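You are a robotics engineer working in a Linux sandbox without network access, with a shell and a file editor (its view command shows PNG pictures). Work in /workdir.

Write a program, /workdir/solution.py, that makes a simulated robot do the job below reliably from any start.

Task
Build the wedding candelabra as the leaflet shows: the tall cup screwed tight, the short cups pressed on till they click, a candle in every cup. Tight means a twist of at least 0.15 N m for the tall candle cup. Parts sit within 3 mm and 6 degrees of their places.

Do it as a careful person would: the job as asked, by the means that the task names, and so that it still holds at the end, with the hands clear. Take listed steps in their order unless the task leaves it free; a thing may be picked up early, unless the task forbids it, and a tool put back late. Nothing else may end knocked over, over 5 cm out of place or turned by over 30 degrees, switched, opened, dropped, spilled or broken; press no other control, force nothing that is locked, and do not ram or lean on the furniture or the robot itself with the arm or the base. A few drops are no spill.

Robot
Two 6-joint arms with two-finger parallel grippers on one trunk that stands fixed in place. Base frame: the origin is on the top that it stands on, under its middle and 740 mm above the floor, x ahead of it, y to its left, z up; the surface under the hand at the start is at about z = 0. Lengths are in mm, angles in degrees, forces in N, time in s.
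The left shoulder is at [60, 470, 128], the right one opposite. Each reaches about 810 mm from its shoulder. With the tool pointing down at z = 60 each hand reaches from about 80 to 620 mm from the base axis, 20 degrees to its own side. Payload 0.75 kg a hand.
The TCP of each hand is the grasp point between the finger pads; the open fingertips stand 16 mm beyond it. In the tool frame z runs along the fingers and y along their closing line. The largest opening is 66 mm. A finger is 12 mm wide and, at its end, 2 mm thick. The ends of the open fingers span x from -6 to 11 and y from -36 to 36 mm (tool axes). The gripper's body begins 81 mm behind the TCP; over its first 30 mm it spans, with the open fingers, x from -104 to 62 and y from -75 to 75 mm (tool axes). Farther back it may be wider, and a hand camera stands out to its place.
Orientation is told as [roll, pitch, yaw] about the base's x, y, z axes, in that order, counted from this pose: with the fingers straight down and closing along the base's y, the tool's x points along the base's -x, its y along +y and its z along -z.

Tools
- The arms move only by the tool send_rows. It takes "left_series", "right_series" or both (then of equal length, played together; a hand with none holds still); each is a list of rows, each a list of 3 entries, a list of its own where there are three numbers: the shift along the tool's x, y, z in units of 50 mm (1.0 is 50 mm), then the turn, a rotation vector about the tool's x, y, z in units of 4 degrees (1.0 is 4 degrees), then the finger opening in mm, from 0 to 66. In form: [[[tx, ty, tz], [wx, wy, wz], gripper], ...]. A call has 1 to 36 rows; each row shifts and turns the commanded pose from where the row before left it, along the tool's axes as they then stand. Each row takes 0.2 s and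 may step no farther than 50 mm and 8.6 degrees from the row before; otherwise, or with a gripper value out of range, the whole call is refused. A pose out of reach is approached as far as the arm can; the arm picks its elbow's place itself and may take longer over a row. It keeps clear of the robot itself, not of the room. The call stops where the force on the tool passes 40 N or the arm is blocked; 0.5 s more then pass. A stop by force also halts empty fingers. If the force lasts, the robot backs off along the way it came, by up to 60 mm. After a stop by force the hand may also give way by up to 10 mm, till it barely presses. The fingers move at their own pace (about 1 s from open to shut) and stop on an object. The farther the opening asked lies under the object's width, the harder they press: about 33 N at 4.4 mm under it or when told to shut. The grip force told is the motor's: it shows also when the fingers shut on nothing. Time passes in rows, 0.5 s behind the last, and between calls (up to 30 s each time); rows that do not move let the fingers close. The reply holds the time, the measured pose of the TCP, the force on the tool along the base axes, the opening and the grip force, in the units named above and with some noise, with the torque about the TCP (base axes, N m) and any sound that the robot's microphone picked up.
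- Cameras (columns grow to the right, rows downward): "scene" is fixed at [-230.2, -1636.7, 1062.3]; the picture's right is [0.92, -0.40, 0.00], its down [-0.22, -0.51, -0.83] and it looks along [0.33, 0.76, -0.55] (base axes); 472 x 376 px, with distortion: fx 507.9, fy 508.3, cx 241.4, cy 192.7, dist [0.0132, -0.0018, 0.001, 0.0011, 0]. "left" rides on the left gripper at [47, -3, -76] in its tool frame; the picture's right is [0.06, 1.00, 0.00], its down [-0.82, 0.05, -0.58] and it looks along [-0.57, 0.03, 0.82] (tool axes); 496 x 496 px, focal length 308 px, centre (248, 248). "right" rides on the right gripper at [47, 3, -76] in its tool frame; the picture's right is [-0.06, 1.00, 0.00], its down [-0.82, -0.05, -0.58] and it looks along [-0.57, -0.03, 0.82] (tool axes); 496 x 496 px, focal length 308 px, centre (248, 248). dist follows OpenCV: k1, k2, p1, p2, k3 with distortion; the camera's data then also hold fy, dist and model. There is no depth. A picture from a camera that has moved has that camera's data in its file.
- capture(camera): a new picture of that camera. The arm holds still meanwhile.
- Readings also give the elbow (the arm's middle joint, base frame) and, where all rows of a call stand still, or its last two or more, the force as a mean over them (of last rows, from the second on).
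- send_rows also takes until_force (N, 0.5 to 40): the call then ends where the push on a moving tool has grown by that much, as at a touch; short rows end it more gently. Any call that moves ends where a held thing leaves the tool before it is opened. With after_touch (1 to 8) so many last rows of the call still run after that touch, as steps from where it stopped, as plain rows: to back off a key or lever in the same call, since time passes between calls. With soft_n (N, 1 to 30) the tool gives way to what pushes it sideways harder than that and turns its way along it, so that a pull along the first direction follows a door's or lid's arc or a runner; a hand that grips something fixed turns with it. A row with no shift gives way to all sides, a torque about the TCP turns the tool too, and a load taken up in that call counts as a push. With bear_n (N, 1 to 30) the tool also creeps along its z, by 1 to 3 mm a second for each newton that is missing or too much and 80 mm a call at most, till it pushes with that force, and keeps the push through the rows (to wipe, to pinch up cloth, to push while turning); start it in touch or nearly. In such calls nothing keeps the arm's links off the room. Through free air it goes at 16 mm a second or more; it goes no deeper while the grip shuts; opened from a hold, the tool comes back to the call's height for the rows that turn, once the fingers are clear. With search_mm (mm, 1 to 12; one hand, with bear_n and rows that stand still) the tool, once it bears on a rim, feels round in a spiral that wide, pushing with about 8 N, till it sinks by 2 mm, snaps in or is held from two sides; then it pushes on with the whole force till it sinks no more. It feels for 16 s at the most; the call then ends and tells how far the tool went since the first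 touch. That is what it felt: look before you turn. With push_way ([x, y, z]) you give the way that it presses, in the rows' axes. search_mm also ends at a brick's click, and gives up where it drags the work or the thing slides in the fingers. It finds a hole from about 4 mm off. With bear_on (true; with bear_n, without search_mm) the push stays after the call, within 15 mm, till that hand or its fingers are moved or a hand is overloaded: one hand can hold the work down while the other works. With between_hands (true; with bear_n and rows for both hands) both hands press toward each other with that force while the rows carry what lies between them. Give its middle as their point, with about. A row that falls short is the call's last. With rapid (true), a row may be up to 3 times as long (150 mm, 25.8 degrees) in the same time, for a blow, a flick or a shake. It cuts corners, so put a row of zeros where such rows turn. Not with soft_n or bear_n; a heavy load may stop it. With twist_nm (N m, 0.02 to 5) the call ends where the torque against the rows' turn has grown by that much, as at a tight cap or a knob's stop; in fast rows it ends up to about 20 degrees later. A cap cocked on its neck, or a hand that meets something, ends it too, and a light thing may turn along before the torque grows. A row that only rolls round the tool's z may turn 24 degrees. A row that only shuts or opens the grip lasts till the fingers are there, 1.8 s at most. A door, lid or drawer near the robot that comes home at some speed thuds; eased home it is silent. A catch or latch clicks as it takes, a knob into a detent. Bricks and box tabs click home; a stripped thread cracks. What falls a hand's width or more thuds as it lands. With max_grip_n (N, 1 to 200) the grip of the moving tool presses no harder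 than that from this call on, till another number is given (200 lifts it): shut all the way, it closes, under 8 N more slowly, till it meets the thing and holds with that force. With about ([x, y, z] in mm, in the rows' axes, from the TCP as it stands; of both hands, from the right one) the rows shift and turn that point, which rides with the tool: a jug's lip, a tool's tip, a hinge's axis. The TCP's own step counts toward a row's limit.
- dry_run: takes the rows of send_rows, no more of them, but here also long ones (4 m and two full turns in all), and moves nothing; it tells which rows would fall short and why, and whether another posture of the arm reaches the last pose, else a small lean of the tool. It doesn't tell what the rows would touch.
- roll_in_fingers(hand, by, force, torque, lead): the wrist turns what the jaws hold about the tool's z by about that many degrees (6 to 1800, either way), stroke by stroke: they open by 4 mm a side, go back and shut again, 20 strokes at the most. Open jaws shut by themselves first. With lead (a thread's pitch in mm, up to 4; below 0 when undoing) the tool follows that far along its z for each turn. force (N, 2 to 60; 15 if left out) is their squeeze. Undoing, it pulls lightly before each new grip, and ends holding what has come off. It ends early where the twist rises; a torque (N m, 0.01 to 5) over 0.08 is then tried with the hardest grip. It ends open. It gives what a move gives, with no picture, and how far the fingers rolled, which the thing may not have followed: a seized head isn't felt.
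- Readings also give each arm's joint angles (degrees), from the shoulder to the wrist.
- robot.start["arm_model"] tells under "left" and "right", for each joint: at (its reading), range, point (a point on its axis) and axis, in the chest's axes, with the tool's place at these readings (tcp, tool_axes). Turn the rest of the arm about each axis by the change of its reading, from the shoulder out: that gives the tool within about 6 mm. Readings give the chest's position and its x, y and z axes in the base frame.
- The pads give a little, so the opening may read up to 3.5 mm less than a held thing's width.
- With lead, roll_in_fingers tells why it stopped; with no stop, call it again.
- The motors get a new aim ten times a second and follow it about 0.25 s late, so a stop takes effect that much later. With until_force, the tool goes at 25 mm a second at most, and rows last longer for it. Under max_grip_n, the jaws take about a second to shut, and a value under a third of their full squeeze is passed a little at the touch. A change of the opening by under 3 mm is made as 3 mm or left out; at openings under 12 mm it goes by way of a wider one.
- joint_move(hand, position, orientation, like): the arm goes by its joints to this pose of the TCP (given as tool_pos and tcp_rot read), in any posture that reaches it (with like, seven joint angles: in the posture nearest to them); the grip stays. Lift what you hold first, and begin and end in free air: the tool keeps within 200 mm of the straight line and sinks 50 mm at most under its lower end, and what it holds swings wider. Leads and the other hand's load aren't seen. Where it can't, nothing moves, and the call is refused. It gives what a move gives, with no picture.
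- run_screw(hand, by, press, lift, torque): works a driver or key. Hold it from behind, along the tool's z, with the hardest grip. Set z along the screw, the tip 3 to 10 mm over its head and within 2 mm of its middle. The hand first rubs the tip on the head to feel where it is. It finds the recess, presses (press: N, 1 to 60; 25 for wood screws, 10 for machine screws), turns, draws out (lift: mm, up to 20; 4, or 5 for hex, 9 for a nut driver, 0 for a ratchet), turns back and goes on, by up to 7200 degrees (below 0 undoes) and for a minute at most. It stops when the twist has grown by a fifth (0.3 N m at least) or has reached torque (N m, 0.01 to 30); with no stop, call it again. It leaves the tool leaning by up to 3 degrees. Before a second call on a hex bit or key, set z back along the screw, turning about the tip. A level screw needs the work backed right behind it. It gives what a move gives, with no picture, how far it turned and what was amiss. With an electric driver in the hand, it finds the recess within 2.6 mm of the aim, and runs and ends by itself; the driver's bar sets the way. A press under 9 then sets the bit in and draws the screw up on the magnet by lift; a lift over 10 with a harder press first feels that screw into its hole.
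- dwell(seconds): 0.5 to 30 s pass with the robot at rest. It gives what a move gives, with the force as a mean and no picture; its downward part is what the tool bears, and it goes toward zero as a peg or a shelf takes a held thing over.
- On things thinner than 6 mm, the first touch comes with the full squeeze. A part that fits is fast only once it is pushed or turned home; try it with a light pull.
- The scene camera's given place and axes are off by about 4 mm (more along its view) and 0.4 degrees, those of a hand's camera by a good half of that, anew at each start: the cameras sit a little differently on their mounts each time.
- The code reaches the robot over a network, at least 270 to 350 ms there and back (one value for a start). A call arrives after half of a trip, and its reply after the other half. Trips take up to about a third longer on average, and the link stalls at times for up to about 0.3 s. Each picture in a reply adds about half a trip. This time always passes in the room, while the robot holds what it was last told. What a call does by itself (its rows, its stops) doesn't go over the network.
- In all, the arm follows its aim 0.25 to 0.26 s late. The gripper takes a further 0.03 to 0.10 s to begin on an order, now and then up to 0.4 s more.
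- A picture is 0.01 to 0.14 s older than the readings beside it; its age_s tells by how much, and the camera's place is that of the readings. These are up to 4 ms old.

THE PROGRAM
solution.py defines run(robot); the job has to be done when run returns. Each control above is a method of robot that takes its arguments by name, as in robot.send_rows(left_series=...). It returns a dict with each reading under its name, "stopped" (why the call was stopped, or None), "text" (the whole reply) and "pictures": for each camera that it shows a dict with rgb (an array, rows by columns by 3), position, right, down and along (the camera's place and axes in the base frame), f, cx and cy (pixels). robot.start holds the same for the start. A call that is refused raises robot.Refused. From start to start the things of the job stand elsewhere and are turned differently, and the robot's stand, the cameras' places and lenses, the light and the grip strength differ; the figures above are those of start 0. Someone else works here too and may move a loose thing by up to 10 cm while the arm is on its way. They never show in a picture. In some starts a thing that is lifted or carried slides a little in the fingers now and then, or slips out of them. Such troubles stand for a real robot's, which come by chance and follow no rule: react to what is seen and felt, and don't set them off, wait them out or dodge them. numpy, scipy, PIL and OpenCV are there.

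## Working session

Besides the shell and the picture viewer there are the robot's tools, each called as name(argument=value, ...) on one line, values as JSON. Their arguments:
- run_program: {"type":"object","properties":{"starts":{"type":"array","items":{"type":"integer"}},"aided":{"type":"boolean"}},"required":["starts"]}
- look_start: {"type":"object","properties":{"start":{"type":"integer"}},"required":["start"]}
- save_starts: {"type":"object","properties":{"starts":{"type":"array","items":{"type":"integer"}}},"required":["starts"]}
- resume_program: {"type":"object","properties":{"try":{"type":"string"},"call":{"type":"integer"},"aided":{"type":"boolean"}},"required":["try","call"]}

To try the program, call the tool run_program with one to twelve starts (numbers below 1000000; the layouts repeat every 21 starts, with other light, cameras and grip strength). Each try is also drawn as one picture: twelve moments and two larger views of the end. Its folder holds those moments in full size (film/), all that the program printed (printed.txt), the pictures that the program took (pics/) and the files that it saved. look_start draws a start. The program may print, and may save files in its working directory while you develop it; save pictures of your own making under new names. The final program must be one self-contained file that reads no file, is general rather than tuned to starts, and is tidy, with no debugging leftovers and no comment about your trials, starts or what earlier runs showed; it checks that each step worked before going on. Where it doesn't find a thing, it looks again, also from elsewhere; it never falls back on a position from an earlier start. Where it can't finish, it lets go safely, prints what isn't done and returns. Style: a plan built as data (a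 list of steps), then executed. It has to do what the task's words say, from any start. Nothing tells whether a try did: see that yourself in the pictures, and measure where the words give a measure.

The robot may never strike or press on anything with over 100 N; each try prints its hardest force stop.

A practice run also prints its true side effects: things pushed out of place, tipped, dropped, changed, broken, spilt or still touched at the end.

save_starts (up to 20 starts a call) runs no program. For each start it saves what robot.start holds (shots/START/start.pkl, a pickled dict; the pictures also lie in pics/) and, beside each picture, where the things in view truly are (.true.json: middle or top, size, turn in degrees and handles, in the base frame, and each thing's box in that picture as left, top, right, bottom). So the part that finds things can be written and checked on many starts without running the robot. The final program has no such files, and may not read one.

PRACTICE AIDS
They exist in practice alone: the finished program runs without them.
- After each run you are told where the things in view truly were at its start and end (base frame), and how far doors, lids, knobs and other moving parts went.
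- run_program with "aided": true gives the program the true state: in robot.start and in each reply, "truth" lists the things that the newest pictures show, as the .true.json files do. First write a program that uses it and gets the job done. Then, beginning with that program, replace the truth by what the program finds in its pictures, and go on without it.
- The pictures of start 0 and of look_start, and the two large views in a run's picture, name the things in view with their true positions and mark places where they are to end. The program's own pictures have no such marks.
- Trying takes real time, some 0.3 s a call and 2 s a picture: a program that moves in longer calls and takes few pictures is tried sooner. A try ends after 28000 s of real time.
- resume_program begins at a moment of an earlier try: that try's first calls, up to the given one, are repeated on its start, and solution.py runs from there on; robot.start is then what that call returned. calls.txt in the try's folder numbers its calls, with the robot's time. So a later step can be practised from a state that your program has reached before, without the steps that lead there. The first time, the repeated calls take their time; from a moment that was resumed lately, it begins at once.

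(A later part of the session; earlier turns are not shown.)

```bash
cd /workdir && wc -l src/*.py dev/tail_*.py && cat src/10_geometry.py src/20_shapes.py
```

```text
  141 src/10_geometry.py
  176 src/20_shapes.py
  256 src/30_vision.py
  161 src/40_arm.py
  104 src/50_calibration.py
  202 src/60_bench.py
  102 src/70_grips.py
  124 src/80_skills.py
   26 src/90_plan.py
   70 dev/tail_dev.py
   12 dev/tail_fric.py
   20 dev/tail_ring.py
   37 dev/tail_servo.py
   50 dev/tail_survey.py
   23 dev/tail_t1.py
 1504 total
"""Builds the wedding candelabra as its leaflet shows.

Each arm first calibrates itself against the plinth and the drip dishes. The parts are then found in the hand
cameras' pictures and measured by fitting their known shapes to the edges seen: on the table, in the fingers,
and in their places. Lengths are in mm, angles in degrees (joint angles in radians), poses are 4x4 matrices.
"""
from dataclasses import dataclass, field
from itertools import combinations, product

import cv2
import numpy as np
from scipy import ndimage
from scipy.spatial.transform import Rotation


class Trouble(Exception):
    """A step did not work; the message says what was seen or felt."""


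# ---------------------------------------------------------------- poses and kinematics

def shift(x=0.0, y=0.0, z=0.0):
    x, y, z = np.broadcast_arrays(x, y, z)
    pose = np.tile(np.eye(4), x.shape + (1, 1))
    pose[..., :3, 3] = np.stack([x, y, z], -1)
    return pose


def turn(axis, degrees):
    angle = np.radians(degrees)
    i, j = {"x": (1, 2), "y": (2, 0), "z": (0, 1)}[axis]
    pose = np.tile(np.eye(4), np.shape(angle) + (1, 1))
    pose[..., i, i] = pose[..., j, j] = np.cos(angle)
    pose[..., j, i] = np.sin(angle)
    pose[..., i, j] = -np.sin(angle)
    return pose


def twist(values):
    """The pose given by a shift (three numbers) and a rotation vector (three more)."""
    pose = shift(*values[:3])
    pose[:3, :3] = Rotation.from_rotvec(values[3:], degrees=True).as_matrix()
    return pose


def untwist(pose):
    return np.r_[pose[:3, 3], Rotation.from_matrix(pose[:3, :3]).as_rotvec(degrees=True)]


def apply(pose, points):
    return np.asarray(points, float) @ pose[:3, :3].T + pose[:3, 3]


def norm(vectors):
    return np.linalg.norm(vectors, axis=-1)


def wrap(degrees, period=360.0):
    return (degrees + period / 2) % period - period / 2


def yaw_of(pose):
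    return np.degrees(np.arctan2(pose[1, 0], pose[0, 0]))


def lean_of(pose):
    return np.degrees(np.arccos(np.clip(pose[2, 2], -1, 1)))


def between(start, end, share):
    """The pose a share of the way from start to end, along a straight line."""
    return start @ twist(share * untwist(inv(start) @ end))


def tool_axes(azimuth, tilt=0.0):
    """Fingers down, camera looking along the azimuth, fingertips tilted forward."""
    return turn("z", azimuth) @ turn("y", 180.0 - np.asarray(tilt))


inv = np.linalg.inv
SHOULDER = {"right": np.array([60.0, -470.0, 128.0]), "left": np.array([60.0, 470.0, 128.0])}
UPPER_ARM, ELBOW_OFFSET, FOREARM, HAND = 300.0, 60.0, 300.0, 199.7
JOINT_MIN = np.radians([-150, -55, 32, -110, 16, -150])
JOINT_MAX = np.radians([150, 72, 165, 110, 121, 150])


def forward(side, joints):
    q = np.moveaxis(np.degrees(joints), -1, 0)
    return (shift(*SHOULDER[side]) @ turn("z", q[0]) @ turn("y", q[1]) @ shift(ELBOW_OFFSET, 0, UPPER_ARM)
            @ turn("y", q[2]) @ shift(z=FOREARM) @ turn("z", q[3]) @ turn("y", q[4]) @ turn("z", q[5])
            @ shift(z=HAND))


def inverse(side, pose):
    """Joint angles with the elbow up; for a pose out of reach, those of the stretched arm."""
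    wrist = pose[..., :3, 3] - HAND * pose[..., :3, 2] - SHOULDER[side]
    upper, skew = np.hypot(UPPER_ARM, ELBOW_OFFSET), np.arctan2(ELBOW_OFFSET, UPPER_ARM)
    bend = np.arccos(np.clip((norm(wrist) ** 2 - upper ** 2 - FOREARM ** 2) / (2 * upper * FOREARM), -1, 1))
    waist = np.arctan2(wrist[..., 1], wrist[..., 0])
    shoulder = (np.arctan2(norm(wrist[..., :2]), wrist[..., 2]) - skew
                - np.arctan2(FOREARM * np.sin(bend), upper + FOREARM * np.cos(bend)))
    m = turn("y", -np.degrees(shoulder + bend + skew)) @ turn("z", -np.degrees(waist)) @ pose
    return np.stack([waist, shoulder, bend + skew, np.arctan2(m[..., 1, 2], m[..., 0, 2]),
                     np.arccos(np.clip(m[..., 2, 2], -1, 1)), np.arctan2(m[..., 2, 1], -m[..., 2, 0])], -1)


def polar(side, pose):
    """Azimuth, radius and height of a tool pose about the shoulder; its yaw from that azimuth, its tilt and roll."""
    x, y = pose[:2, 3] - SHOULDER[side][:2]
    azimuth = np.degrees(np.arctan2(y, x))
    yaw, pitch, roll = Rotation.from_matrix((pose @ tool_axes(0))[:3, :3]).as_euler("ZYX", degrees=True)
    return np.array([azimuth, np.hypot(x, y), pose[2, 3], wrap(yaw - azimuth), -pitch, -roll])


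def from_polar(side, values):
    azimuth, radius, z, yaw, tilt, roll = np.moveaxis(np.array(values, float), -1, 0)
    return (shift(*SHOULDER[side][:2]) @ turn("z", azimuth) @ shift(radius, 0, z) @ tool_axes(yaw, tilt)
            @ turn("x", roll))


def sweep(side, start, end, stride, eased=False):
    """Poses from one set of polar values to another, at most a stride (and a quarter as many degrees) apart."""
    change = end - start
    length = norm([np.radians(change[0]) * max(start[1], end[1]), change[1], change[2]])
    angle = norm([change[0] + change[3], change[4], change[5]])
    count = int(max(length, 4 * angle) / stride * (1.57 if eased else 1)) + 1
    shares = np.arange(1, count + 1) / count
    return from_polar(side, start + np.outer((1 - np.cos(np.pi * shares)) / 2 if eased else shares, change))


def least_squares(residuals, start, spread, noise, rounds=4, expected=None):
    """Robust Gauss-Newton; each unknown is held to its expected value by its spread."""
    x = np.array(start, float)
    expected = np.zeros(len(x)) if expected is None else expected
    for _ in range(rounds):
        r = residuals(x)
        jacobian = np.array([residuals(x + step) - r for step in 1e-3 * np.eye(len(x))]).T / 1e-3
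        weight = 0.1 / (noise ** 2 + r ** 2)
        normal = jacobian.T @ (jacobian * weight[:, None]) + np.diag(spread ** -2.0)
        x -= np.linalg.solve(normal, jacobian.T @ (weight * r) + (x - expected) / spread ** 2)
    return x
# ---------------------------------------------------------------- the parts' shapes

def circle(radius, z, count, phase=0.0):
    angle = np.radians(phase + np.arange(count) * 360.0 / count)
    return np.c_[radius * np.cos(angle), radius * np.sin(angle), np.full(count, float(z))]


class Lathe:
    """A turned solid, given by the corners (radius, height) of its section, counter-clockwise."""

    def __init__(self, *corners):
        self.corners = np.array(corners, float)
        self.steps = np.roll(self.corners, -1, 0) - self.corners
        self.normals = self.steps[:, ::-1] * [1, -1] / norm(self.steps)[:, None]
        section = np.zeros((520, 280), np.uint8)
        cv2.fillPoly(section, [np.int32(self.corners * 4)], 1)
        self.section = cv2.erode(section, np.ones((3, 3))) > 0

    def contains(self, points):
        row, column = np.int32(points[..., 2] * 4), np.int32(norm(points[..., :2]) * 4)
        return self.section[row.clip(0, 519), column.clip(0, 279)] & (row > 0)

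    def edges(self, eye):
        """Points on the outlines and sharp rims seen from eye, and the edges' directions there."""
        points, ways = [], []
        for i, ((radius, z), step, normal) in enumerate(zip(self.corners, self.steps, self.normals)):
            if radius > 0:
                rim = circle(radius, z, int(np.clip(radius * 2.5, 12, 56)))
                sight = np.c_[rim[:, :2] @ eye[:2] / radius - radius, eye[2] - rim[:, 2]]
                before, after = sight @ self.normals[i - 1] > 0, sight @ normal > 0
                rim = rim[(before != after) | (before & (normal @ self.normals[i - 1] < 0.55))]
                points.append(rim)
                ways.append(np.cross([0, 0, 1], rim) / radius)
            count = int(norm(step) / 2.5)
            if count and normal[0] > 0.3:
                r, h = (self.corners[i] + np.outer((np.arange(count) + 0.5) / count, step)).T
                cosine = (r - normal[1] * (eye[2] - h) / normal[0]) / max(norm(eye[:2]), 1e-6)
                r, h, cosine = (values[abs(cosine) < 1] for values in (r, h, cosine))
                for sign in (-1, 1):
                    angle = np.arctan2(eye[1], eye[0]) + sign * np.arccos(cosine)
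                    outward = np.c_[np.cos(angle), np.sin(angle)]
                    points.append(np.c_[outward * r[:, None], h])
                    ways.append(np.c_[outward * step[0], np.full(len(h), step[1])] / norm(step))
        return np.vstack(points), np.vstack(ways)


class Block:
    """A square prism. Its edges are those of its top, and with upright=True its two outlines as well."""

    def __init__(self, half, bottom, top, count, upright=False):
        self.half, self.bottom, self.top, self.count, self.upright = half, bottom, top, count, upright

    def contains(self, points):
        z = points[..., 2]
        return (abs(points[..., :2]).max(-1) < self.half - 0.3) & (z > self.bottom) & (z < self.top - 0.3)

    def edges(self, eye):
        points, ways = [], []
        along = np.linspace(-0.85, 0.85, self.count)
        for quarter in turn("z", np.arange(4) * 90.0):
            points.append(apply(quarter, [(self.half, self.half * s, self.top) for s in along]))
            ways.append(np.tile(quarter[:3, 1], (self.count, 1)))
            x, y, _ = apply(quarter.T, eye)
            if self.upright and (x > self.half) != (y > self.half):
                heights = np.arange(self.bottom + 4, self.top, 3.0)
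                points.append(apply(quarter, [(self.half, self.half, z) for z in heights]))
                ways.append(np.tile([0, 0, 1.0], (len(heights), 1)))
        return np.vstack(points), np.vstack(ways)


@dataclass(eq=False)
class Shape:
    name: str
    solids: list            # (solid, its place in the part)
    bulk: list              # (x, y, radius, top): upright cylinders that enclose the part
    marks: list = ()        # (colour, points, weight): the colours by which it is spotted
    period: float = 0.0     # the turn after which it looks the same; 0 for a round part
    width: float = 0.0      # where the fingers hold it
    grip_height: float = 0.0

    @property
    def height(self):
        return max(top for *_, top in self.bulk)

    @property
    def underside(self):
        return np.vstack([circle(r, 0, int(r / 3) + 1) + (x, y, 0)
                          for x, y, radius, _ in self.bulk for r in np.arange(radius, 0, -15)])

    def hides(self, points, eye):
        """Which of the points lie behind the part, seen from eye."""
        rays = (eye - points) / norm(eye - points)[:, None]
        probes = points[:, None] + rays[:, None] * np.r_[1.2:12:1.2, 12:130:2.5][:, None]
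        return np.any([solid.contains(probes - place).any(1) for solid, place in self.solids], 0)

    def edges(self, eye):
        found = [solid.edges(eye - place) for solid, place in self.solids]
        points = np.vstack([points + place for (points, _), (_, place) in zip(found, self.solids)])
        seen = ~self.hides(points, eye)
        return points[seen], np.vstack([ways for _, ways in found])[seen]


def round_part(name, section, width, grip_height, marks):
    solid = Lathe(*section)
    return Shape(name, [(solid, MIDDLE)], [(0, 0, *solid.corners.max(0))], marks, 0, width, grip_height)


def brass_marks(*heights):
    return [("brass", circle(6, z, 4), 1 / len(heights)) for z in heights]


MIDDLE = np.zeros(3)
ARM_ENDS = circle(85, 0, 4)
ROSES = circle(48, 0, 8)
PLINTH_TOP, DOME_TOP, POST_TOP, STUD_TOP = 22.0, 34.0, 104.0, 117.0
PAN_TOP, STEP_TOP, PIN_TOP = 21.0, 26.0, 38.0

SLAB = Shape("plinth", [(Block(64.7, 0, PLINTH_TOP, 14), MIDDLE)],
             [(0, 0, 22, DOME_TOP), (0, 0, 5, STUD_TOP)] + [(x, y, 46, 23) for x, y, _ in circle(46, 0, 4, 45)],
             [("white", np.r_[circle(55, 22, 4), circle(77, 22, 4, 45), circle(60, 22, 8, 22.5)], 0.8),
              ("white", np.r_[circle(77, 22, 4), circle(84, 22, 8, 22.5)], -0.8),
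              ("brass", circle(13, 28, 6), 0.3)], period=90)
POST = Shape("post", [(Lathe((0, 22), (22, 22), (22, 26), (15, 32), (9, DOME_TOP), (0, DOME_TOP)), MIDDLE),
                      (Block(4.5, DOME_TOP, POST_TOP, 3, upright=True), MIDDLE),
                      (Lathe((0, POST_TOP), (3, POST_TOP), (3, 116), (2.2, STUD_TOP), (0, STUD_TOP)), MIDDLE)],
             [(0, 0, 6.5, STUD_TOP)], period=90)
ROSE = Lathe((0, 12), (6, 13), (12, 21), (14, 30), (12.5, 35), (8, 38), (0, 39))
RING = Shape("rose ring", [(Lathe((22.7, 0), (57, 0), (57, 8), (22.7, 8)), MIDDLE)] + [(ROSE, p) for p in ROSES],
             [(0, 0, 68, 16)] + [(x, y, 14, 39) for x, y, _ in ROSES],
             [("pink", np.vstack([circle(8, 32, 5) + p for p in ROSES[::2]]), 0.7), ("green", circle(28, 8, 8), 0.4)],
             period=90, width=28, grip_height=32)
ARM_END = Shape("arm's end", [(Lathe((0, 18), (11.7, 18), (11.9, PAN_TOP), (7, PAN_TOP), (7, STEP_TOP), (4, STEP_TOP),
                                     (4, 36), (2.7, PIN_TOP), (0, PIN_TOP)), MIDDLE)], [(0, 0, 12.5, PIN_TOP)])
CROSSPIECE = Shape("crosspiece",
                   [(Lathe((0, 0), (15, 0), (15, 14), (0, 14)), MIDDLE), (Block(4.9, 14, 14, 4), MIDDLE)]
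                   + [(ARM_END.solids[0][0], p) for p in ARM_ENDS],
                   [(0, 0, 15, 14)] + [(x, y, 12.5, PIN_TOP) for x, y, _ in ARM_ENDS]
                   + [(x, y, 5, 18) for r in (24, 38, 52, 66) for x, y, _ in circle(r, 0, 4)],
                   [("brass", circle(10, 12, 4, 45), 0.25), ("brass", np.r_[circle(30, 8, 4), circle(55, 8, 4)], 0.3),
                    ("brass", np.r_[circle(79, 21, 4), circle(91, 21, 4)], 0.55)], period=90, width=30, grip_height=16)
COLUMN = round_part("column", [(7, 0), (14, 0), (13.7, 3), (9.5, 7), (9.5, 12), (14.6, 19), (16.4, 27), (14.5, 36),
                               (9, 45), (13.8, 51), (14.4, 55.7), (7.4, 55.8)], 33, 36, brass_marks(12, 27, 39))
TALL_CUP = round_part("tall cup", [(0, 0), (11.4, 0), (11.4, 3), (8.8, 6), (8.8, 31), (14, 36), (14.1, 57.3),
                                   (15.5, 58.3), (15.6, 59.7), (12.4, 59.7), (11.3, 56), (11, 38), (0, 38)], 31, 53,
                      brass_marks(12, 33, 48))
SHORT_CUP = round_part("short cup", [(0, 0), (11.7, 0), (11.7, 3), (8.5, 6), (8.5, 11), (14.1, 15.3), (14.2, 36.3),
                                     (15.5, 37.3), (15.6, 38.7), (12.4, 38.7), (11.3, 35), (11, 17), (0, 17)], 31, 32,
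                       brass_marks(12, 21, 33))
DISH = round_part("drip dish", [(8.5, 0.7), (12, 0), (25.4, 2.2), (27.1, 12.8), (24.2, 12.7), (24.2, 4), (7.2, 3.7)],
                  54, 18, [("white", circle(18, 8, 8), 1.0), ("white", circle(36, 8, 8), -0.8)])
CANDLE = round_part("candle", [(0, 0), (10.6, 0), (10.4, 91.5), (9, 100.5), (3.4, 109), (0, 109)], 21, 75,
                    [("wax", circle(3, z, 4), 0.34) for z in (37, 62, 87)]
                    + [("wax", circle(25, z, 8), -0.3) for z in (37, 62, 87)])
RACK_FLOOR = 8.0
RACK = Shape("candle rack", [(Block(25, 0, 30, 2), np.array([x, 0.0, 0.0])) for x in range(-100, 101, 50)],
             [(x, 0, 29, 30) for x in range(-100, 101, 25)], period=180)


@dataclass(eq=False)
class Thing:
    shape: Shape
    pose: np.ndarray        # in the base frame; while it is held, in the tool's frame
    placed: bool = False

    @property
    def xy(self):
        return self.pose[:2, 3]

    @property
    def bulk(self):
        """Cylinders (x, y, radius, top) that stand on the table and enclose the thing."""
        x, y, radius, top = np.transpose(self.shape.bulk)
        lean = np.sin(np.radians(lean_of(self.pose)))
        shares = np.linspace(0, 1, 2 + int(lean * self.shape.height / 12)) if lean > 0.1 else [1]
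        ends = [apply(self.pose, np.c_[x, y, top * share]) for share in shares]
        return np.vstack([np.c_[end[:, :2], radius, end[:, 2] + radius * lean] for end in ends])
```

```bash
cd /workdir && cat src/40_arm.py
```

```text
# ---------------------------------------------------------------- the arms

OPEN = 66.0
WAIST, LIFT, WRIST = 0, 1, 4
# how far each joint stays behind its command: under the arm's weight, and for friction
SAG, FRICTION = np.radians([0, -1.82, -0.69, 0, -4.0, 0]), np.radians([0.22, 0.78, 0.48, 0.21, 0.26, 0.23])


def weight_on(joints):
    """The torque that the arm's weight puts on each joint, in a measure of its own."""
    _, shoulder, elbow, _, wrist, _ = np.moveaxis(joints, -1, 0)
    hand = 0.09 * np.sin(shoulder + elbow + wrist)
    forearm = 0.42 * np.sin(shoulder + elbow) + hand
    upper_arm = 0.13 * np.cos(shoulder) + 0.66 * np.sin(shoulder) + forearm
    return np.stack([0 * hand, upper_arm, forearm, 0 * hand, hand, 0 * hand], -1)


class Arm:
    """One arm. All poses given to it and taken from it are true ones, corrected by its calibration."""

    # joint offsets, shift and lean of the foot, shift and turn of the camera, give of shoulder, elbow and wrist
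    ERROR_SPREAD = np.array([2.0] * 6 + [4, 4, 4, 0.3, 0.3] + [2, 2, 3, 0.25, 0.25, 0.25] + [0.5, 0.5, 1.0])

    def __init__(self, robot, side):
        self.robot, self.side, self.reply = robot, side, robot.start
        self.errors = np.zeros(len(self.ERROR_SPREAD))
        self.opening, self.held = OPEN, None
        self.camera_bias = shift(*((self.reading @ mount_of(side))[:3, 3] - robot.start["pictures"][side]["position"]))
        self.anchor()

    # ---- where it is

    @property
    def reading(self):
        roll, pitch, yaw = self.reply[self.side + "_tcp_rot"]
        axes = turn("z", yaw) @ turn("y", pitch) @ turn("x", roll) @ tool_axes(0)
        return shift(*self.reply[self.side + "_tool_pos"]) @ axes

    @property
    def gap(self):
        return self.reply[self.side + "_finger_gap"]

    @property
    def joints(self):
        return inverse(self.side, self.reading)

    @property
    def pose(self):
        return self.true_pose(self.joints)

    @property
    def mount(self):
        return shift(*self.errors[11:14]) @ mount_of(self.side) @ twist(np.r_[MIDDLE, self.errors[14:17]])

    @property
    def support(self):
        """The upward force on the tool, from the shoulder's torque; it includes that joint's friction."""
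        lever = (self.reading[:3, 3] - SHOULDER[self.side]) / 1000
        torque = np.cross(lever, self.reply[self.side + "_contact_force"]) + self.reply[self.side + "_moment"]
        return (torque[0] * lever[1] - torque[1] * lever[0]) / (lever[:2] @ lever[:2])

    def deflection(self, joints):
        """How far the joints truly are from their readings, in radians."""
        return np.radians(self.errors[:6] + weight_on(joints) * np.insert(self.errors[17:], [0, 2, 3], 0))

    def foot(self):
        shoulder = shift(*SHOULDER[self.side])
        return shoulder @ twist(np.r_[self.errors[6:11], 0]) @ inv(shoulder)

    def true_pose(self, joints):
        return self.foot() @ forward(self.side, joints + self.deflection(joints))

    def joints_for(self, pose):
        """The joint readings at which the tool truly has this pose."""
        true = inverse(self.side, inv(self.foot()) @ pose)
        return true - self.deflection(true - self.deflection(true))

    def reaches(self, poses):
        joints = self.joints_for(poses)
        return ((joints > JOINT_MIN) & (joints < JOINT_MAX)).all(-1)

    def miss(self, point=MIDDLE):
        """How far a point that rides with the tool is from where the goal would have it."""
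        return apply(self.pose, point) - apply(self.goal, point)

    def look(self):
        return View(self, self.robot.capture(camera=self.side)["pictures"][self.side])

    # ---- moving it

    def call(self, control, **arguments):
        self.reply = getattr(self.robot, control)(**arguments)
        return self.reply["text"]

    def anchor(self):
        """Makes the commanded pose known again, and such that the arm stays where it is."""
        self.goal, self.aim, self.heading, self.lag = self.pose, self.joints, np.zeros(6), np.zeros(6)
        self.command = forward(self.side, self.aim + SAG * weight_on(self.aim))
        angles = Rotation.from_matrix((self.command @ tool_axes(0))[:3, :3]).as_euler("xyz", degrees=True)
        self.call("joint_move", hand=self.side, position=self.command[:3, 3].tolist(), orientation=angles.tolist(),
                  like=self.reply[self.side + "_joint angles"])

    def send(self, commands, **options):
        """Plays commanded poses, in as many rows as they need."""
        rows = []
        for command in commands:
            step = untwist(inv(self.command) @ command)
            count = int(max(norm(step[:3]) / 48, norm(step[3:]) / 8.4)) + 1
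            ends = [between(self.command, command, share) for share in np.linspace(0, 1, count + 1)]
            rows += [untwist(inv(a) @ b) for a, b in zip(ends, ends[1:])]
            self.command = command
        rows = [[(row[:3] / 50).tolist(), (row[3:] / 4).tolist(), self.opening] for row in rows]
        for first in range(0, len(rows), 36):
            text = self.call("send_rows", **{self.side + "_series": rows[first:first + 36]}, **options)
            short = self.reply["stopped"] or ("out of reach" if "out of reach" in text else None)
            if short:
                self.anchor()
                raise Trouble(f"the {self.side} arm stopped short: {short}")

    def drive(self, aims):
        """Takes the joints through the aims, leading each by its sag and, the way it turns, by its friction."""
        commands = []
        for aim in aims:
            turning = abs(aim - self.aim) > 0.0008
            self.heading = np.where(turning, np.sign(aim - self.aim), self.heading)
            self.aim = np.where(turning, aim, self.aim)
            commands.append(aim + SAG * weight_on(aim) + FRICTION * self.heading + self.lag)
        self.send(forward(self.side, np.array(commands)))

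    def follow(self, poses):
        self.goal = poses[-1]
        self.drive(self.joints_for(np.array(poses)))

    def learn(self, gain=0.5, joints=(1, 2, 4)):
        """Adds a share of the joints' present miss to their lead."""
        self.lag = (self.lag + gain * (self.aim - self.joints) * np.isin(range(6), joints)).clip(-0.03, 0.03)

    def slope(self, joint, point):
        """How a point that rides with the tool moves for a radian of one joint."""
        return (apply(self.true_pose(self.joints + 1e-4 * np.eye(6)[joint]), point) - apply(self.pose, point)) / 1e-4

    def turn_only(self, turns):
        """Turns some joints, {joint: radians}, from where they are, and leaves the others stuck."""
        self.aim, self.heading = self.joints, np.zeros(6)
        self.drive([self.aim + [turns.get(joint, 0.0) for joint in range(6)]])

    def align(self, point, target, tolerance, tries=12):
        """Brings a point that rides with the tool over a target, by the waist and the wrist alone."""
        for _ in range(tries):
            slopes = np.array([self.slope(joint, point)[:2] for joint in (WAIST, WRIST)])
            turns = np.linalg.solve(slopes.T, target - apply(self.pose, point)[:2])
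            turns = {joint: np.clip(angle, -0.03, 0.03) for joint, angle, slope in zip((WAIST, WRIST), turns, slopes)
                     if abs(angle) * norm(slope) > tolerance}
            if not turns:
                return
            self.turn_only(turns)
            self.learn(0.5, list(turns))

    def set_fingers(self, opening, force=None):
        self.opening = float(np.clip(opening, 0, OPEN))
        self.send([self.command], **({"max_grip_n": force} if force else {}))
```

```bash
cd /workdir && cat src/30_vision.py src/50_calibration.py
```

```text
# ---------------------------------------------------------------- pictures

TABLE_LOW, TABLE_HIGH = np.array([-20.0, -800.0]), np.array([660.0, 300.0])


def mount_of(side):
    """The hand camera's pose in the tool frame, as it is meant to be."""
    sign = 1 if side == "right" else -1
    pose = shift(47.0, 2.8 * sign, -75.7)
    axes = [[-0.0599 * sign, -0.8166, -0.574], [0.9982, -0.049 * sign, -0.0344 * sign], [0.0, -0.5751, 0.8181]]
    pose[:3, :3] = Rotation.from_matrix(axes).as_matrix()
    return pose


def finger_outline(gap, sign):
    """Corners of a finger as the hand camera sees it: outer edge, two tip corners, inner edge."""
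    corners = np.array([[14.06, 16.14, -15], [8.64, 0.07, 16], [-1.51, -0.12, 15.31], [-18.2, 4.58, -30]])
    return (corners + [0, gap / 2, 0]) * [1, sign, 1]


def ramp(values, low, high):
    return np.clip((values - low) / (high - low), 0, 1)


def likeness(colour, rgb):
    """How much pixels look like one of the named colours, from 0 to 1."""
    red, green, blue = np.moveaxis(np.log(rgb / 225 + 0.03), -1, 0)
    warm, yellow = red - green, green - blue
    if colour == "brass":
        return ramp(yellow - 0.6 * warm, 0.17, 0.33) * ramp(warm, -0.12, -0.04)
    if colour == "white":
        return ramp(yellow, 0.1, 0.05) * ramp(green, -0.9, -0.6) * ramp(warm, 0.2, 0.12)
    if colour == "pink":
        return ramp(warm - yellow, 0.4, 0.7) * ramp(warm, 0.25, 0.4)
    if colour == "green":
        return ramp(warm, -0.05, -0.13)
    if colour == "wax":
        return ramp(yellow - warm, 0.03, 0.1) * ramp(yellow, 0.33, 0.26) * ramp(warm, 0.15, 0.11) * ramp(warm, -0.05, 0.0)
    return ramp(abs(warm - 0.11), 0.11, 0.07) * ramp(abs(yellow - 0.15), 0.16, 0.12) * ramp(green, -1.5, -1.2)


class View:
    """One picture of a hand camera, with the joint readings that go with it."""

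    def __init__(self, arm, picture):
        self.arm, self.gap, self.focal = arm, arm.gap, picture["f"]
        self.centre = np.array([picture["cx"], picture["cy"]]) - 0.5
        self.joints = inverse(arm.side, arm.camera_bias @ camera_pose(picture) @ inv(mount_of(arm.side)))
        self.image = cv2.GaussianBlur(picture["rgb"], (0, 0), 0.6)
        self.clear = np.zeros(self.image.shape[:2], np.uint8)
        self.clear[3:-3, 3:-3] = 1
        for sign in (-1, 1):
            outer, near, far, inner = self.pixels(apply(inv(arm.mount), finger_outline(self.gap, sign)))
            side = self.centre[0] + sign * 400
            corners = [near + (outer - near) * 9, near, far, far + (inner - far) * 9, (side, 900)]
            cv2.fillPoly(self.clear, [np.int32(corners)], 0)
            cv2.fillPoly(self.clear, [np.int32([far + (0, 18), (side, 225), (side, 900)])], 0)
        self.clear = cv2.erode(self.clear, np.ones((7, 7)))

    @property
    def tool(self):
        return self.arm.true_pose(self.joints)

    @property
    def camera(self):
        return self.tool @ self.arm.mount

    def pixels(self, points):
        """Projects points that are given in the camera's frame."""
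        return points[..., :2] / np.maximum(points[..., 2:], 1.0) * self.focal + self.centre

    def project(self, points):
        return self.pixels(apply(inv(self.camera), points))

    def sample(self, pixels, image=None):
        image = self.image if image is None else image
        return cv2.remap(image, np.float32(pixels.clip(-9, 999)), None, cv2.INTER_LINEAR).astype(np.float32)

    def shows(self, pixels):
        column, row = np.moveaxis(np.int32(pixels.clip(0, len(self.clear) - 1)), -1, 0)
        return self.clear[row, column] > 0

    def cover(self, shape, pose):
        """Leaves out the part of the picture that a thing in the fingers takes up."""
        eye = apply(inv(pose), self.camera[:3, 3])
        for solid, place in shape.solids:
            pixels = self.project(apply(pose, solid.edges(eye - place)[0] + place))
            hull = cv2.convexHull(np.int32(pixels.clip(-2000, 2000)))
            cv2.fillConvexPoly(self.clear, hull, 0)
            cv2.polylines(self.clear, [hull], True, 0, 5)


def camera_pose(picture):
    pose = shift(*picture["position"])
    pose[:3, :3] = Rotation.from_matrix(np.c_[picture["right"], picture["down"], picture["along"]]).as_matrix()
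    return pose


class Edges:
    """Points on a model's edges in one view, with the picture's edges found across each of them."""

    def __init__(self, view, pose, points, ways, span, pale=False):
        self.view, self.points, self.span = view, points, span
        self.to_camera = inv(view.camera) @ pose
        self.pixels = view.pixels(apply(self.to_camera, points))
        along = view.pixels(apply(self.to_camera, points + 0.1 * ways)) - self.pixels
        along /= norm(along)[:, None] + 1e-9
        self.normals = along[:, ::-1] * [-1, 1]
        self.steps = np.arange(-span - 1, span + 1.1, 0.5)
        across = self.pixels[:, None] + self.normals[:, None] * self.steps[:, None]
        profile = np.mean([view.sample(across + along[:, None] * s) for s in (-1.2, 0, 1.2)], 0)
        change = profile[:, 2:] - profile[:, :-2]
        slope = np.maximum(-change[..., 2], 0) if pale else norm(change) / 1.4
        left, middle, right = slope[:, :-2], slope[:, 1:-1], slope[:, 2:]
        peak = (middle > left) & (middle >= right) & (middle > 3.5)
        self.offsets = self.steps[2:-2] + 0.25 * (left - right) / np.minimum(left - 2 * middle + right, -1e-6) * peak
        self.strength = peak * middle / (middle + (25 if pale else 12))

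    def moved(self, motion):
        """How far across the edges the points move in the picture, for a motion in the model's frame."""
        return ((self.view.pixels(apply(self.to_camera @ motion, self.points)) - self.pixels) * self.normals).sum(1)

    def nearest(self, expected, window):
        """The offset and the strength of the best edge near the expected offset, for each point."""
        merit = self.strength * np.exp(-0.5 * ((self.offsets - np.reshape(expected, (-1, 1))) / window) ** 2)
        rows, best = np.arange(len(merit)), merit.argmax(1)
        return self.offsets[rows, best], merit[rows, best]


def edges_of(view, shape, pose, span, others=()):
    """The edges of a part that a view should show; others are the things that may hide them."""
    eye = view.camera[:3, 3]
    points, ways = shape.edges(apply(inv(pose), eye))
    seen = view.shows(view.project(apply(pose, points)))
    for other in others:
        if seen.any():
            into = inv(other.pose)
            seen[seen] = ~other.shape.hides(apply(into @ pose, points[seen]), apply(into, eye))
    if seen.sum() < max(10, 0.2 * len(seen)):
        return None
    return Edges(view, pose, points[seen], ways[seen], span, pale=shape is SLAB)


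def fit(shape, pose, views, spread, others=(), pivot=np.eye(4)):
    """Moves a part's pose till its edges match the views.

    It moves by about the spread: along the axes of the pivot, a pose in the part's frame, and about them.
    Returns the pose, and from 0 to 1 how well the edges are borne out.
    """
    def motion(values):
        return pivot @ twist(values) @ inv(pivot)

    spread = np.maximum(np.array(spread, float), 1e-3)
    start, random, quality = pose, np.random.default_rng(0), 0.0
    for narrowing in (1.0, 0.3, 0.0):
        found = []
        for view in views:
            scale = view.focal / norm(view.camera[:3, 3] - pose[:3, 3])
            span = np.ceil(3 + narrowing * scale * 2 * (spread[:3].max() + spread[3:].max()))
            found.append(edges_of(view, shape, pose, min(span, 40), others))
        found = [edges for edges in found if edges]
        if not found:
            return pose, 0.0
        slopes = [np.transpose([edges.moved(motion(step)) / 0.01 for step in 0.01 * np.eye(6)]) for edges in found]
        gone, best = untwist(inv(start @ pivot) @ pose @ pivot), np.zeros(6)
        for share in (1.0, 0.4, 0.15) if narrowing else ():
            trials = np.vstack([best, best + random.normal(size=(500, 6)) * spread * narrowing * share])
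            merit = -0.006 * (((trials + gone) / spread) ** 2).sum(1) * sum(len(s) for s in slopes)
            for edges, slope in zip(found, slopes):
                blur = 1.4 + 0.12 * edges.span * share
                field_ = ndimage.gaussian_filter1d(ndimage.maximum_filter1d(edges.strength, 3), blur) * blur
                index = np.int32((trials @ slope.T + edges.span) * 2 + 0.5).clip(0, field_.shape[1] - 1)
                merit += field_[np.arange(len(slope)), index].sum(1)
            best = trials[merit.argmax()]
        slope = np.vstack(slopes)
        for window in (2.0, 1.5, 1.0, 0.8):
            offset, merit = np.hstack([edges.nearest(s @ best, window) for edges, s in zip(found, slopes)])
            weight = merit / (1 + (offset - slope @ best) ** 2)
            best = np.linalg.solve(slope.T @ (slope * weight[:, None]) + np.diag(spread ** -2.0),
                                   slope.T @ (weight * offset) - gone / spread ** 2)
        pose, quality = pose @ motion(best), float(np.mean(merit > 0.25))
    return pose, quality


def nearest_views(views, shape, pose, most=6):
    ends = apply(pose, [[0, 0, 0], [0, 0, shape.height]])
    shown = [view for view in views if view.shows(view.project(ends)).all()]
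    return sorted(shown, key=lambda view: norm(view.camera[:3, 3] - ends[0]))[:most]


class Mosaic:
    """The colours that several views show over a stretch of the table, at any height."""
    CELL = 3.0

    def __init__(self, views, low, high):
        self.views, self.layers = views, {}
        self.grid = np.stack(np.meshgrid(*(np.arange(a, b, self.CELL) for a, b in zip(low, high)), indexing="ij"), -1)

    def layer(self, colour, z):
        if (colour, z) not in self.layers:
            points = np.dstack([self.grid, np.full(self.grid.shape[:2], z)])
            total, count = np.zeros((2,) + points.shape[:2], np.float32)
            for view in self.views:
                pixels = view.project(points)
                weight = view.shows(pixels) * ramp(-norm(points - view.camera[:3, 3]), -750, -350)
                total += weight * likeness(colour, view.sample(pixels))
                count += weight
            self.layers[colour, z] = total / (count + 0.05)
        return self.layers[colour, z]

    def spot(self, shape, most, base=0.0, least=0.3):
        """The likeliest poses of a part that stands at the height base, going by its colours."""
        yaws = np.arange(0, shape.period or 1, 4.0)
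        scores = np.zeros((len(yaws),) + self.grid.shape[:2], np.float32)
        for score, yaw in zip(scores, yaws):
            for colour, points, weight in shape.marks:
                layer = self.layer(colour, base + points[0, 2])
                for x, y, _ in apply(turn("z", yaw), points) / self.CELL:
                    move = np.float32([[1, 0, -y], [0, 1, -x]])
                    score += weight / len(points) * cv2.warpAffine(layer, move, layer.shape[::-1])
        score = cv2.GaussianBlur(scores.max(0), (0, 0), 1.0)
        peaks = np.argwhere((score == ndimage.maximum_filter(score, 9)) & (score > least))
        peaks = sorted(peaks, key=lambda peak: -score[tuple(peak)])[:most]
        return [(shift(*self.grid[i, j], base) @ turn("z", yaws[scores[:, i, j].argmax()]), float(score[i, j]))
                for i, j in peaks]


def stereo_points(first, second):
    """Points on textured surfaces, from two views taken side by side."""
    def grey(view):
        return cv2.cvtColor(view.image, cv2.COLOR_RGB2GRAY).astype(np.float32)[::2, ::2]

    def mean(image):
        return cv2.blur(image, (5, 5))

    a, b = grey(first), grey(second)
    lens = np.array([[first.focal / 2, 0, first.centre[0] / 2], [0, first.focal / 2, first.centre[1] / 2], [0, 0, 1]])
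    step = inv(second.camera) @ first.camera
    spread_a = mean(a * a) - mean(a) ** 2
    nearness = np.linspace(1 / 1500, 1 / 100, 110)
    match = np.zeros((len(nearness),) + a.shape, np.float32)
    for layer, near in zip(match, nearness):
        plane = lens @ (step[:3, :3] + np.outer(step[:3, 3], [0, 0, near])) @ inv(lens)
        warped, clear = (cv2.warpPerspective(image, plane, a.shape, flags=cv2.INTER_LINEAR | cv2.WARP_INVERSE_MAP)
                         for image in (b, second.clear[::2, ::2].astype(np.float32)))
        layer[:] = ((mean(a * warped) - mean(a) * mean(warped)) * (mean(clear) > 0.99)
                    / np.sqrt((spread_a + 2) * (mean(warped * warped) - mean(warped) ** 2 + 2)))
    best, index = match.max(0), match.argmax(0)
    rival = np.where(abs(np.arange(len(nearness))[:, None, None] - index) > 3, match, -1).max(0)
    good = (best > 0.88) & (best - rival > 0.12) & (mean(first.clear[::2, ::2].astype(np.float32)) > 0.99)
    labels = np.where(good, index + 9, 0).astype(np.int16)
    cv2.filterSpeckles(labels, 0, 25, 2)
    rows, columns = np.nonzero(labels)
    rays = np.c_[columns, rows, np.ones(len(rows))] @ inv(lens).T
    points = rays / nearness[index[rows, columns], None]
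    return apply(first.camera, points[points[:, 2] > 130])
# ---------------------------------------------------------------- calibration

@dataclass
class Sighting:
    """Edge points of a landmark (of the fingers, where there is none) and where a view shows them."""
    view: View
    landmark: Thing
    points: np.ndarray
    pixels: np.ndarray
    normals: np.ndarray


def sighting_from(edges, landmark, expected=0.0):
    offset, merit = edges.nearest(expected, 1.0)
    good = merit > 0.25
    return Sighting(edges.view, landmark, edges.points[good],
                    (edges.pixels + edges.normals * offset[:, None])[good], edges.normals[good])


def sight_landmark(view, landmark, guess, spread):
    if norm(view.camera[:3, 3] - guess[:3, 3]) > 620:
        return None
    pose, quality = fit(landmark.shape, guess, [view], spread)
    edges = edges_of(view, landmark.shape, pose, 3)
    return sighting_from(edges, landmark) if edges and quality > (0.75 if landmark.shape is SLAB else 0.55) else None


def sight_fingers(view):
    points, ways = [], []
    for sign in (-1, 1):
        corners = finger_outline(view.gap, sign)
        for a, b in zip(corners, corners[1:]):
            points.append(a + np.outer(np.linspace(0.15, 0.85, 6), b - a))
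            ways.append(np.tile(sign * (a - b) / norm(b - a), (6, 1)))
    points, ways = np.vstack(points), np.vstack(ways)
    edges = Edges(view, view.tool, points, ways, 30, pale=True)
    slope = np.transpose([edges.moved(twist(step)) for step in np.eye(6)[:3]])
    trials = np.array(list(product(np.arange(-6, 6.1, 0.5), repeat=3))) * [1, 1, 1.4]
    index = np.int32((trials @ slope.T + edges.span) * 2 + 0.5).clip(0, edges.strength.shape[1] - 1)
    merit = ndimage.gaussian_filter1d(edges.strength, 2.5)[np.arange(len(slope)), index].sum(1)
    return sighting_from(edges, None, slope @ trials[merit.argmax()])


def adjust(sightings, noises):
    """Fits the arms' errors and the landmarks' places to the sightings; returns the typical miss in pixels."""
    views = list(dict.fromkeys(s.view for s in sightings))
    arms = list(dict.fromkeys(view.arm for view in views))
    landmarks = list(dict.fromkeys(s.landmark for s in sightings if s.landmark))
    counts = [len(s.points) for s in sightings]
    points, pixels, normals = (np.vstack([getattr(s, name) for s in sightings]) for name in ("points", "pixels", "normals"))
    which_view = np.array([views.index(s.view) for s in sightings])
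    which_landmark = np.array([landmarks.index(s.landmark) if s.landmark else -1 for s in sightings])
    focal = np.repeat([s.view.focal for s in sightings], counts)[:, None]
    pixels = pixels - np.repeat([s.view.centre for s in sightings], counts, 0)
    joints, size = np.array([view.joints for view in views]), len(Arm.ERROR_SPREAD)

    def residuals(x):
        tools, cameras = np.zeros((2, len(views), 4, 4))
        for i, arm in enumerate(arms):
            arm.errors = x[i * size:(i + 1) * size]
            own = [view.arm is arm for view in views]
            tools[own] = arm.true_pose(joints[own])
            cameras[own] = tools[own] @ arm.mount
        for landmark, (u, v, yaw) in zip(landmarks, x[len(arms) * size:].reshape(-1, 3)):
            landmark.pose = shift(u, v) @ turn("z", yaw)
        frames = np.where((which_landmark < 0)[:, None, None], tools[which_view],
                          np.array([landmark.pose for landmark in landmarks])[which_landmark])
        into = np.repeat(inv(cameras)[which_view] @ frames, counts, 0)
        seen = np.einsum("nij,nj->ni", into[:, :3, :3], points) + into[:, :3, 3]
        return ((seen[:, :2] / seen[:, 2:] * focal - pixels) * normals).sum(1)

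    places = np.ravel([(*landmark.xy, yaw_of(landmark.pose)) for landmark in landmarks])
    x = np.r_[np.hstack([arm.errors for arm in arms]), places]
    spread = np.hstack([Arm.ERROR_SPREAD] * len(arms) + [(99, 99, 99 if t.shape.period else 1e-3) for t in landmarks])
    for noise in noises:
        x = least_squares(residuals, x, spread, noise, 2, np.r_[np.zeros(len(arms) * size), places])
    return float(np.median(abs(residuals(x))))


def calibrate(views, plinth):
    """Finds both arms' errors from all that the views show of the plinth and the dishes."""
    own = [[view for view in views if view.arm is arm] for arm in dict.fromkeys(view.arm for view in views)]
    fingers = [sight_fingers(view) for some in own for view in some[::4]]
    sightings = []
    for view in views:
        for guess, _ in Mosaic([view], plinth.xy - 170, plinth.xy + 170).spot(SLAB, 1, least=0.45):
            odd = yaw_of(plinth.pose) - yaw_of(guess)
            sightings.append(sight_landmark(view, plinth, guess @ turn("z", odd - wrap(odd, 90)), (2, 2, 10, 3, 3, 2)))
    sightings = [s for s in sightings if s]
    if len(sightings) < 4:
        raise Trouble("the plinth is not seen clearly enough")
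    adjust(sightings + fingers, (10, 3, 1, 0.4))
    landmarks = [plinth]
    for some in own:
        for pose, _ in Mosaic(some, TABLE_LOW, TABLE_HIGH).spot(DISH, 8, least=0.4):
            new = all(norm(pose[:2, 3] - mark.xy) > (85 if mark is plinth else 40) for mark in landmarks)
            if new and sum(fit(DISH, pose, [view], (4, 4, 0, 0, 0, 0))[1] > 0.6 for view in some) >= 2:
                landmarks.append(Thing(DISH, pose))
    for spread in (4, 1.5):
        sightings = [sight_landmark(view, mark, mark.pose, (spread, spread, spread / 3, 0.2, 0.2, 0.5 * (mark is plinth)))
                     for view in views for mark in landmarks]
        miss = adjust([s for s in sightings if s] + fingers, (1, 0.4))
    if miss > 0.6:
        raise Trouble("the pictures do not agree with one another")
```

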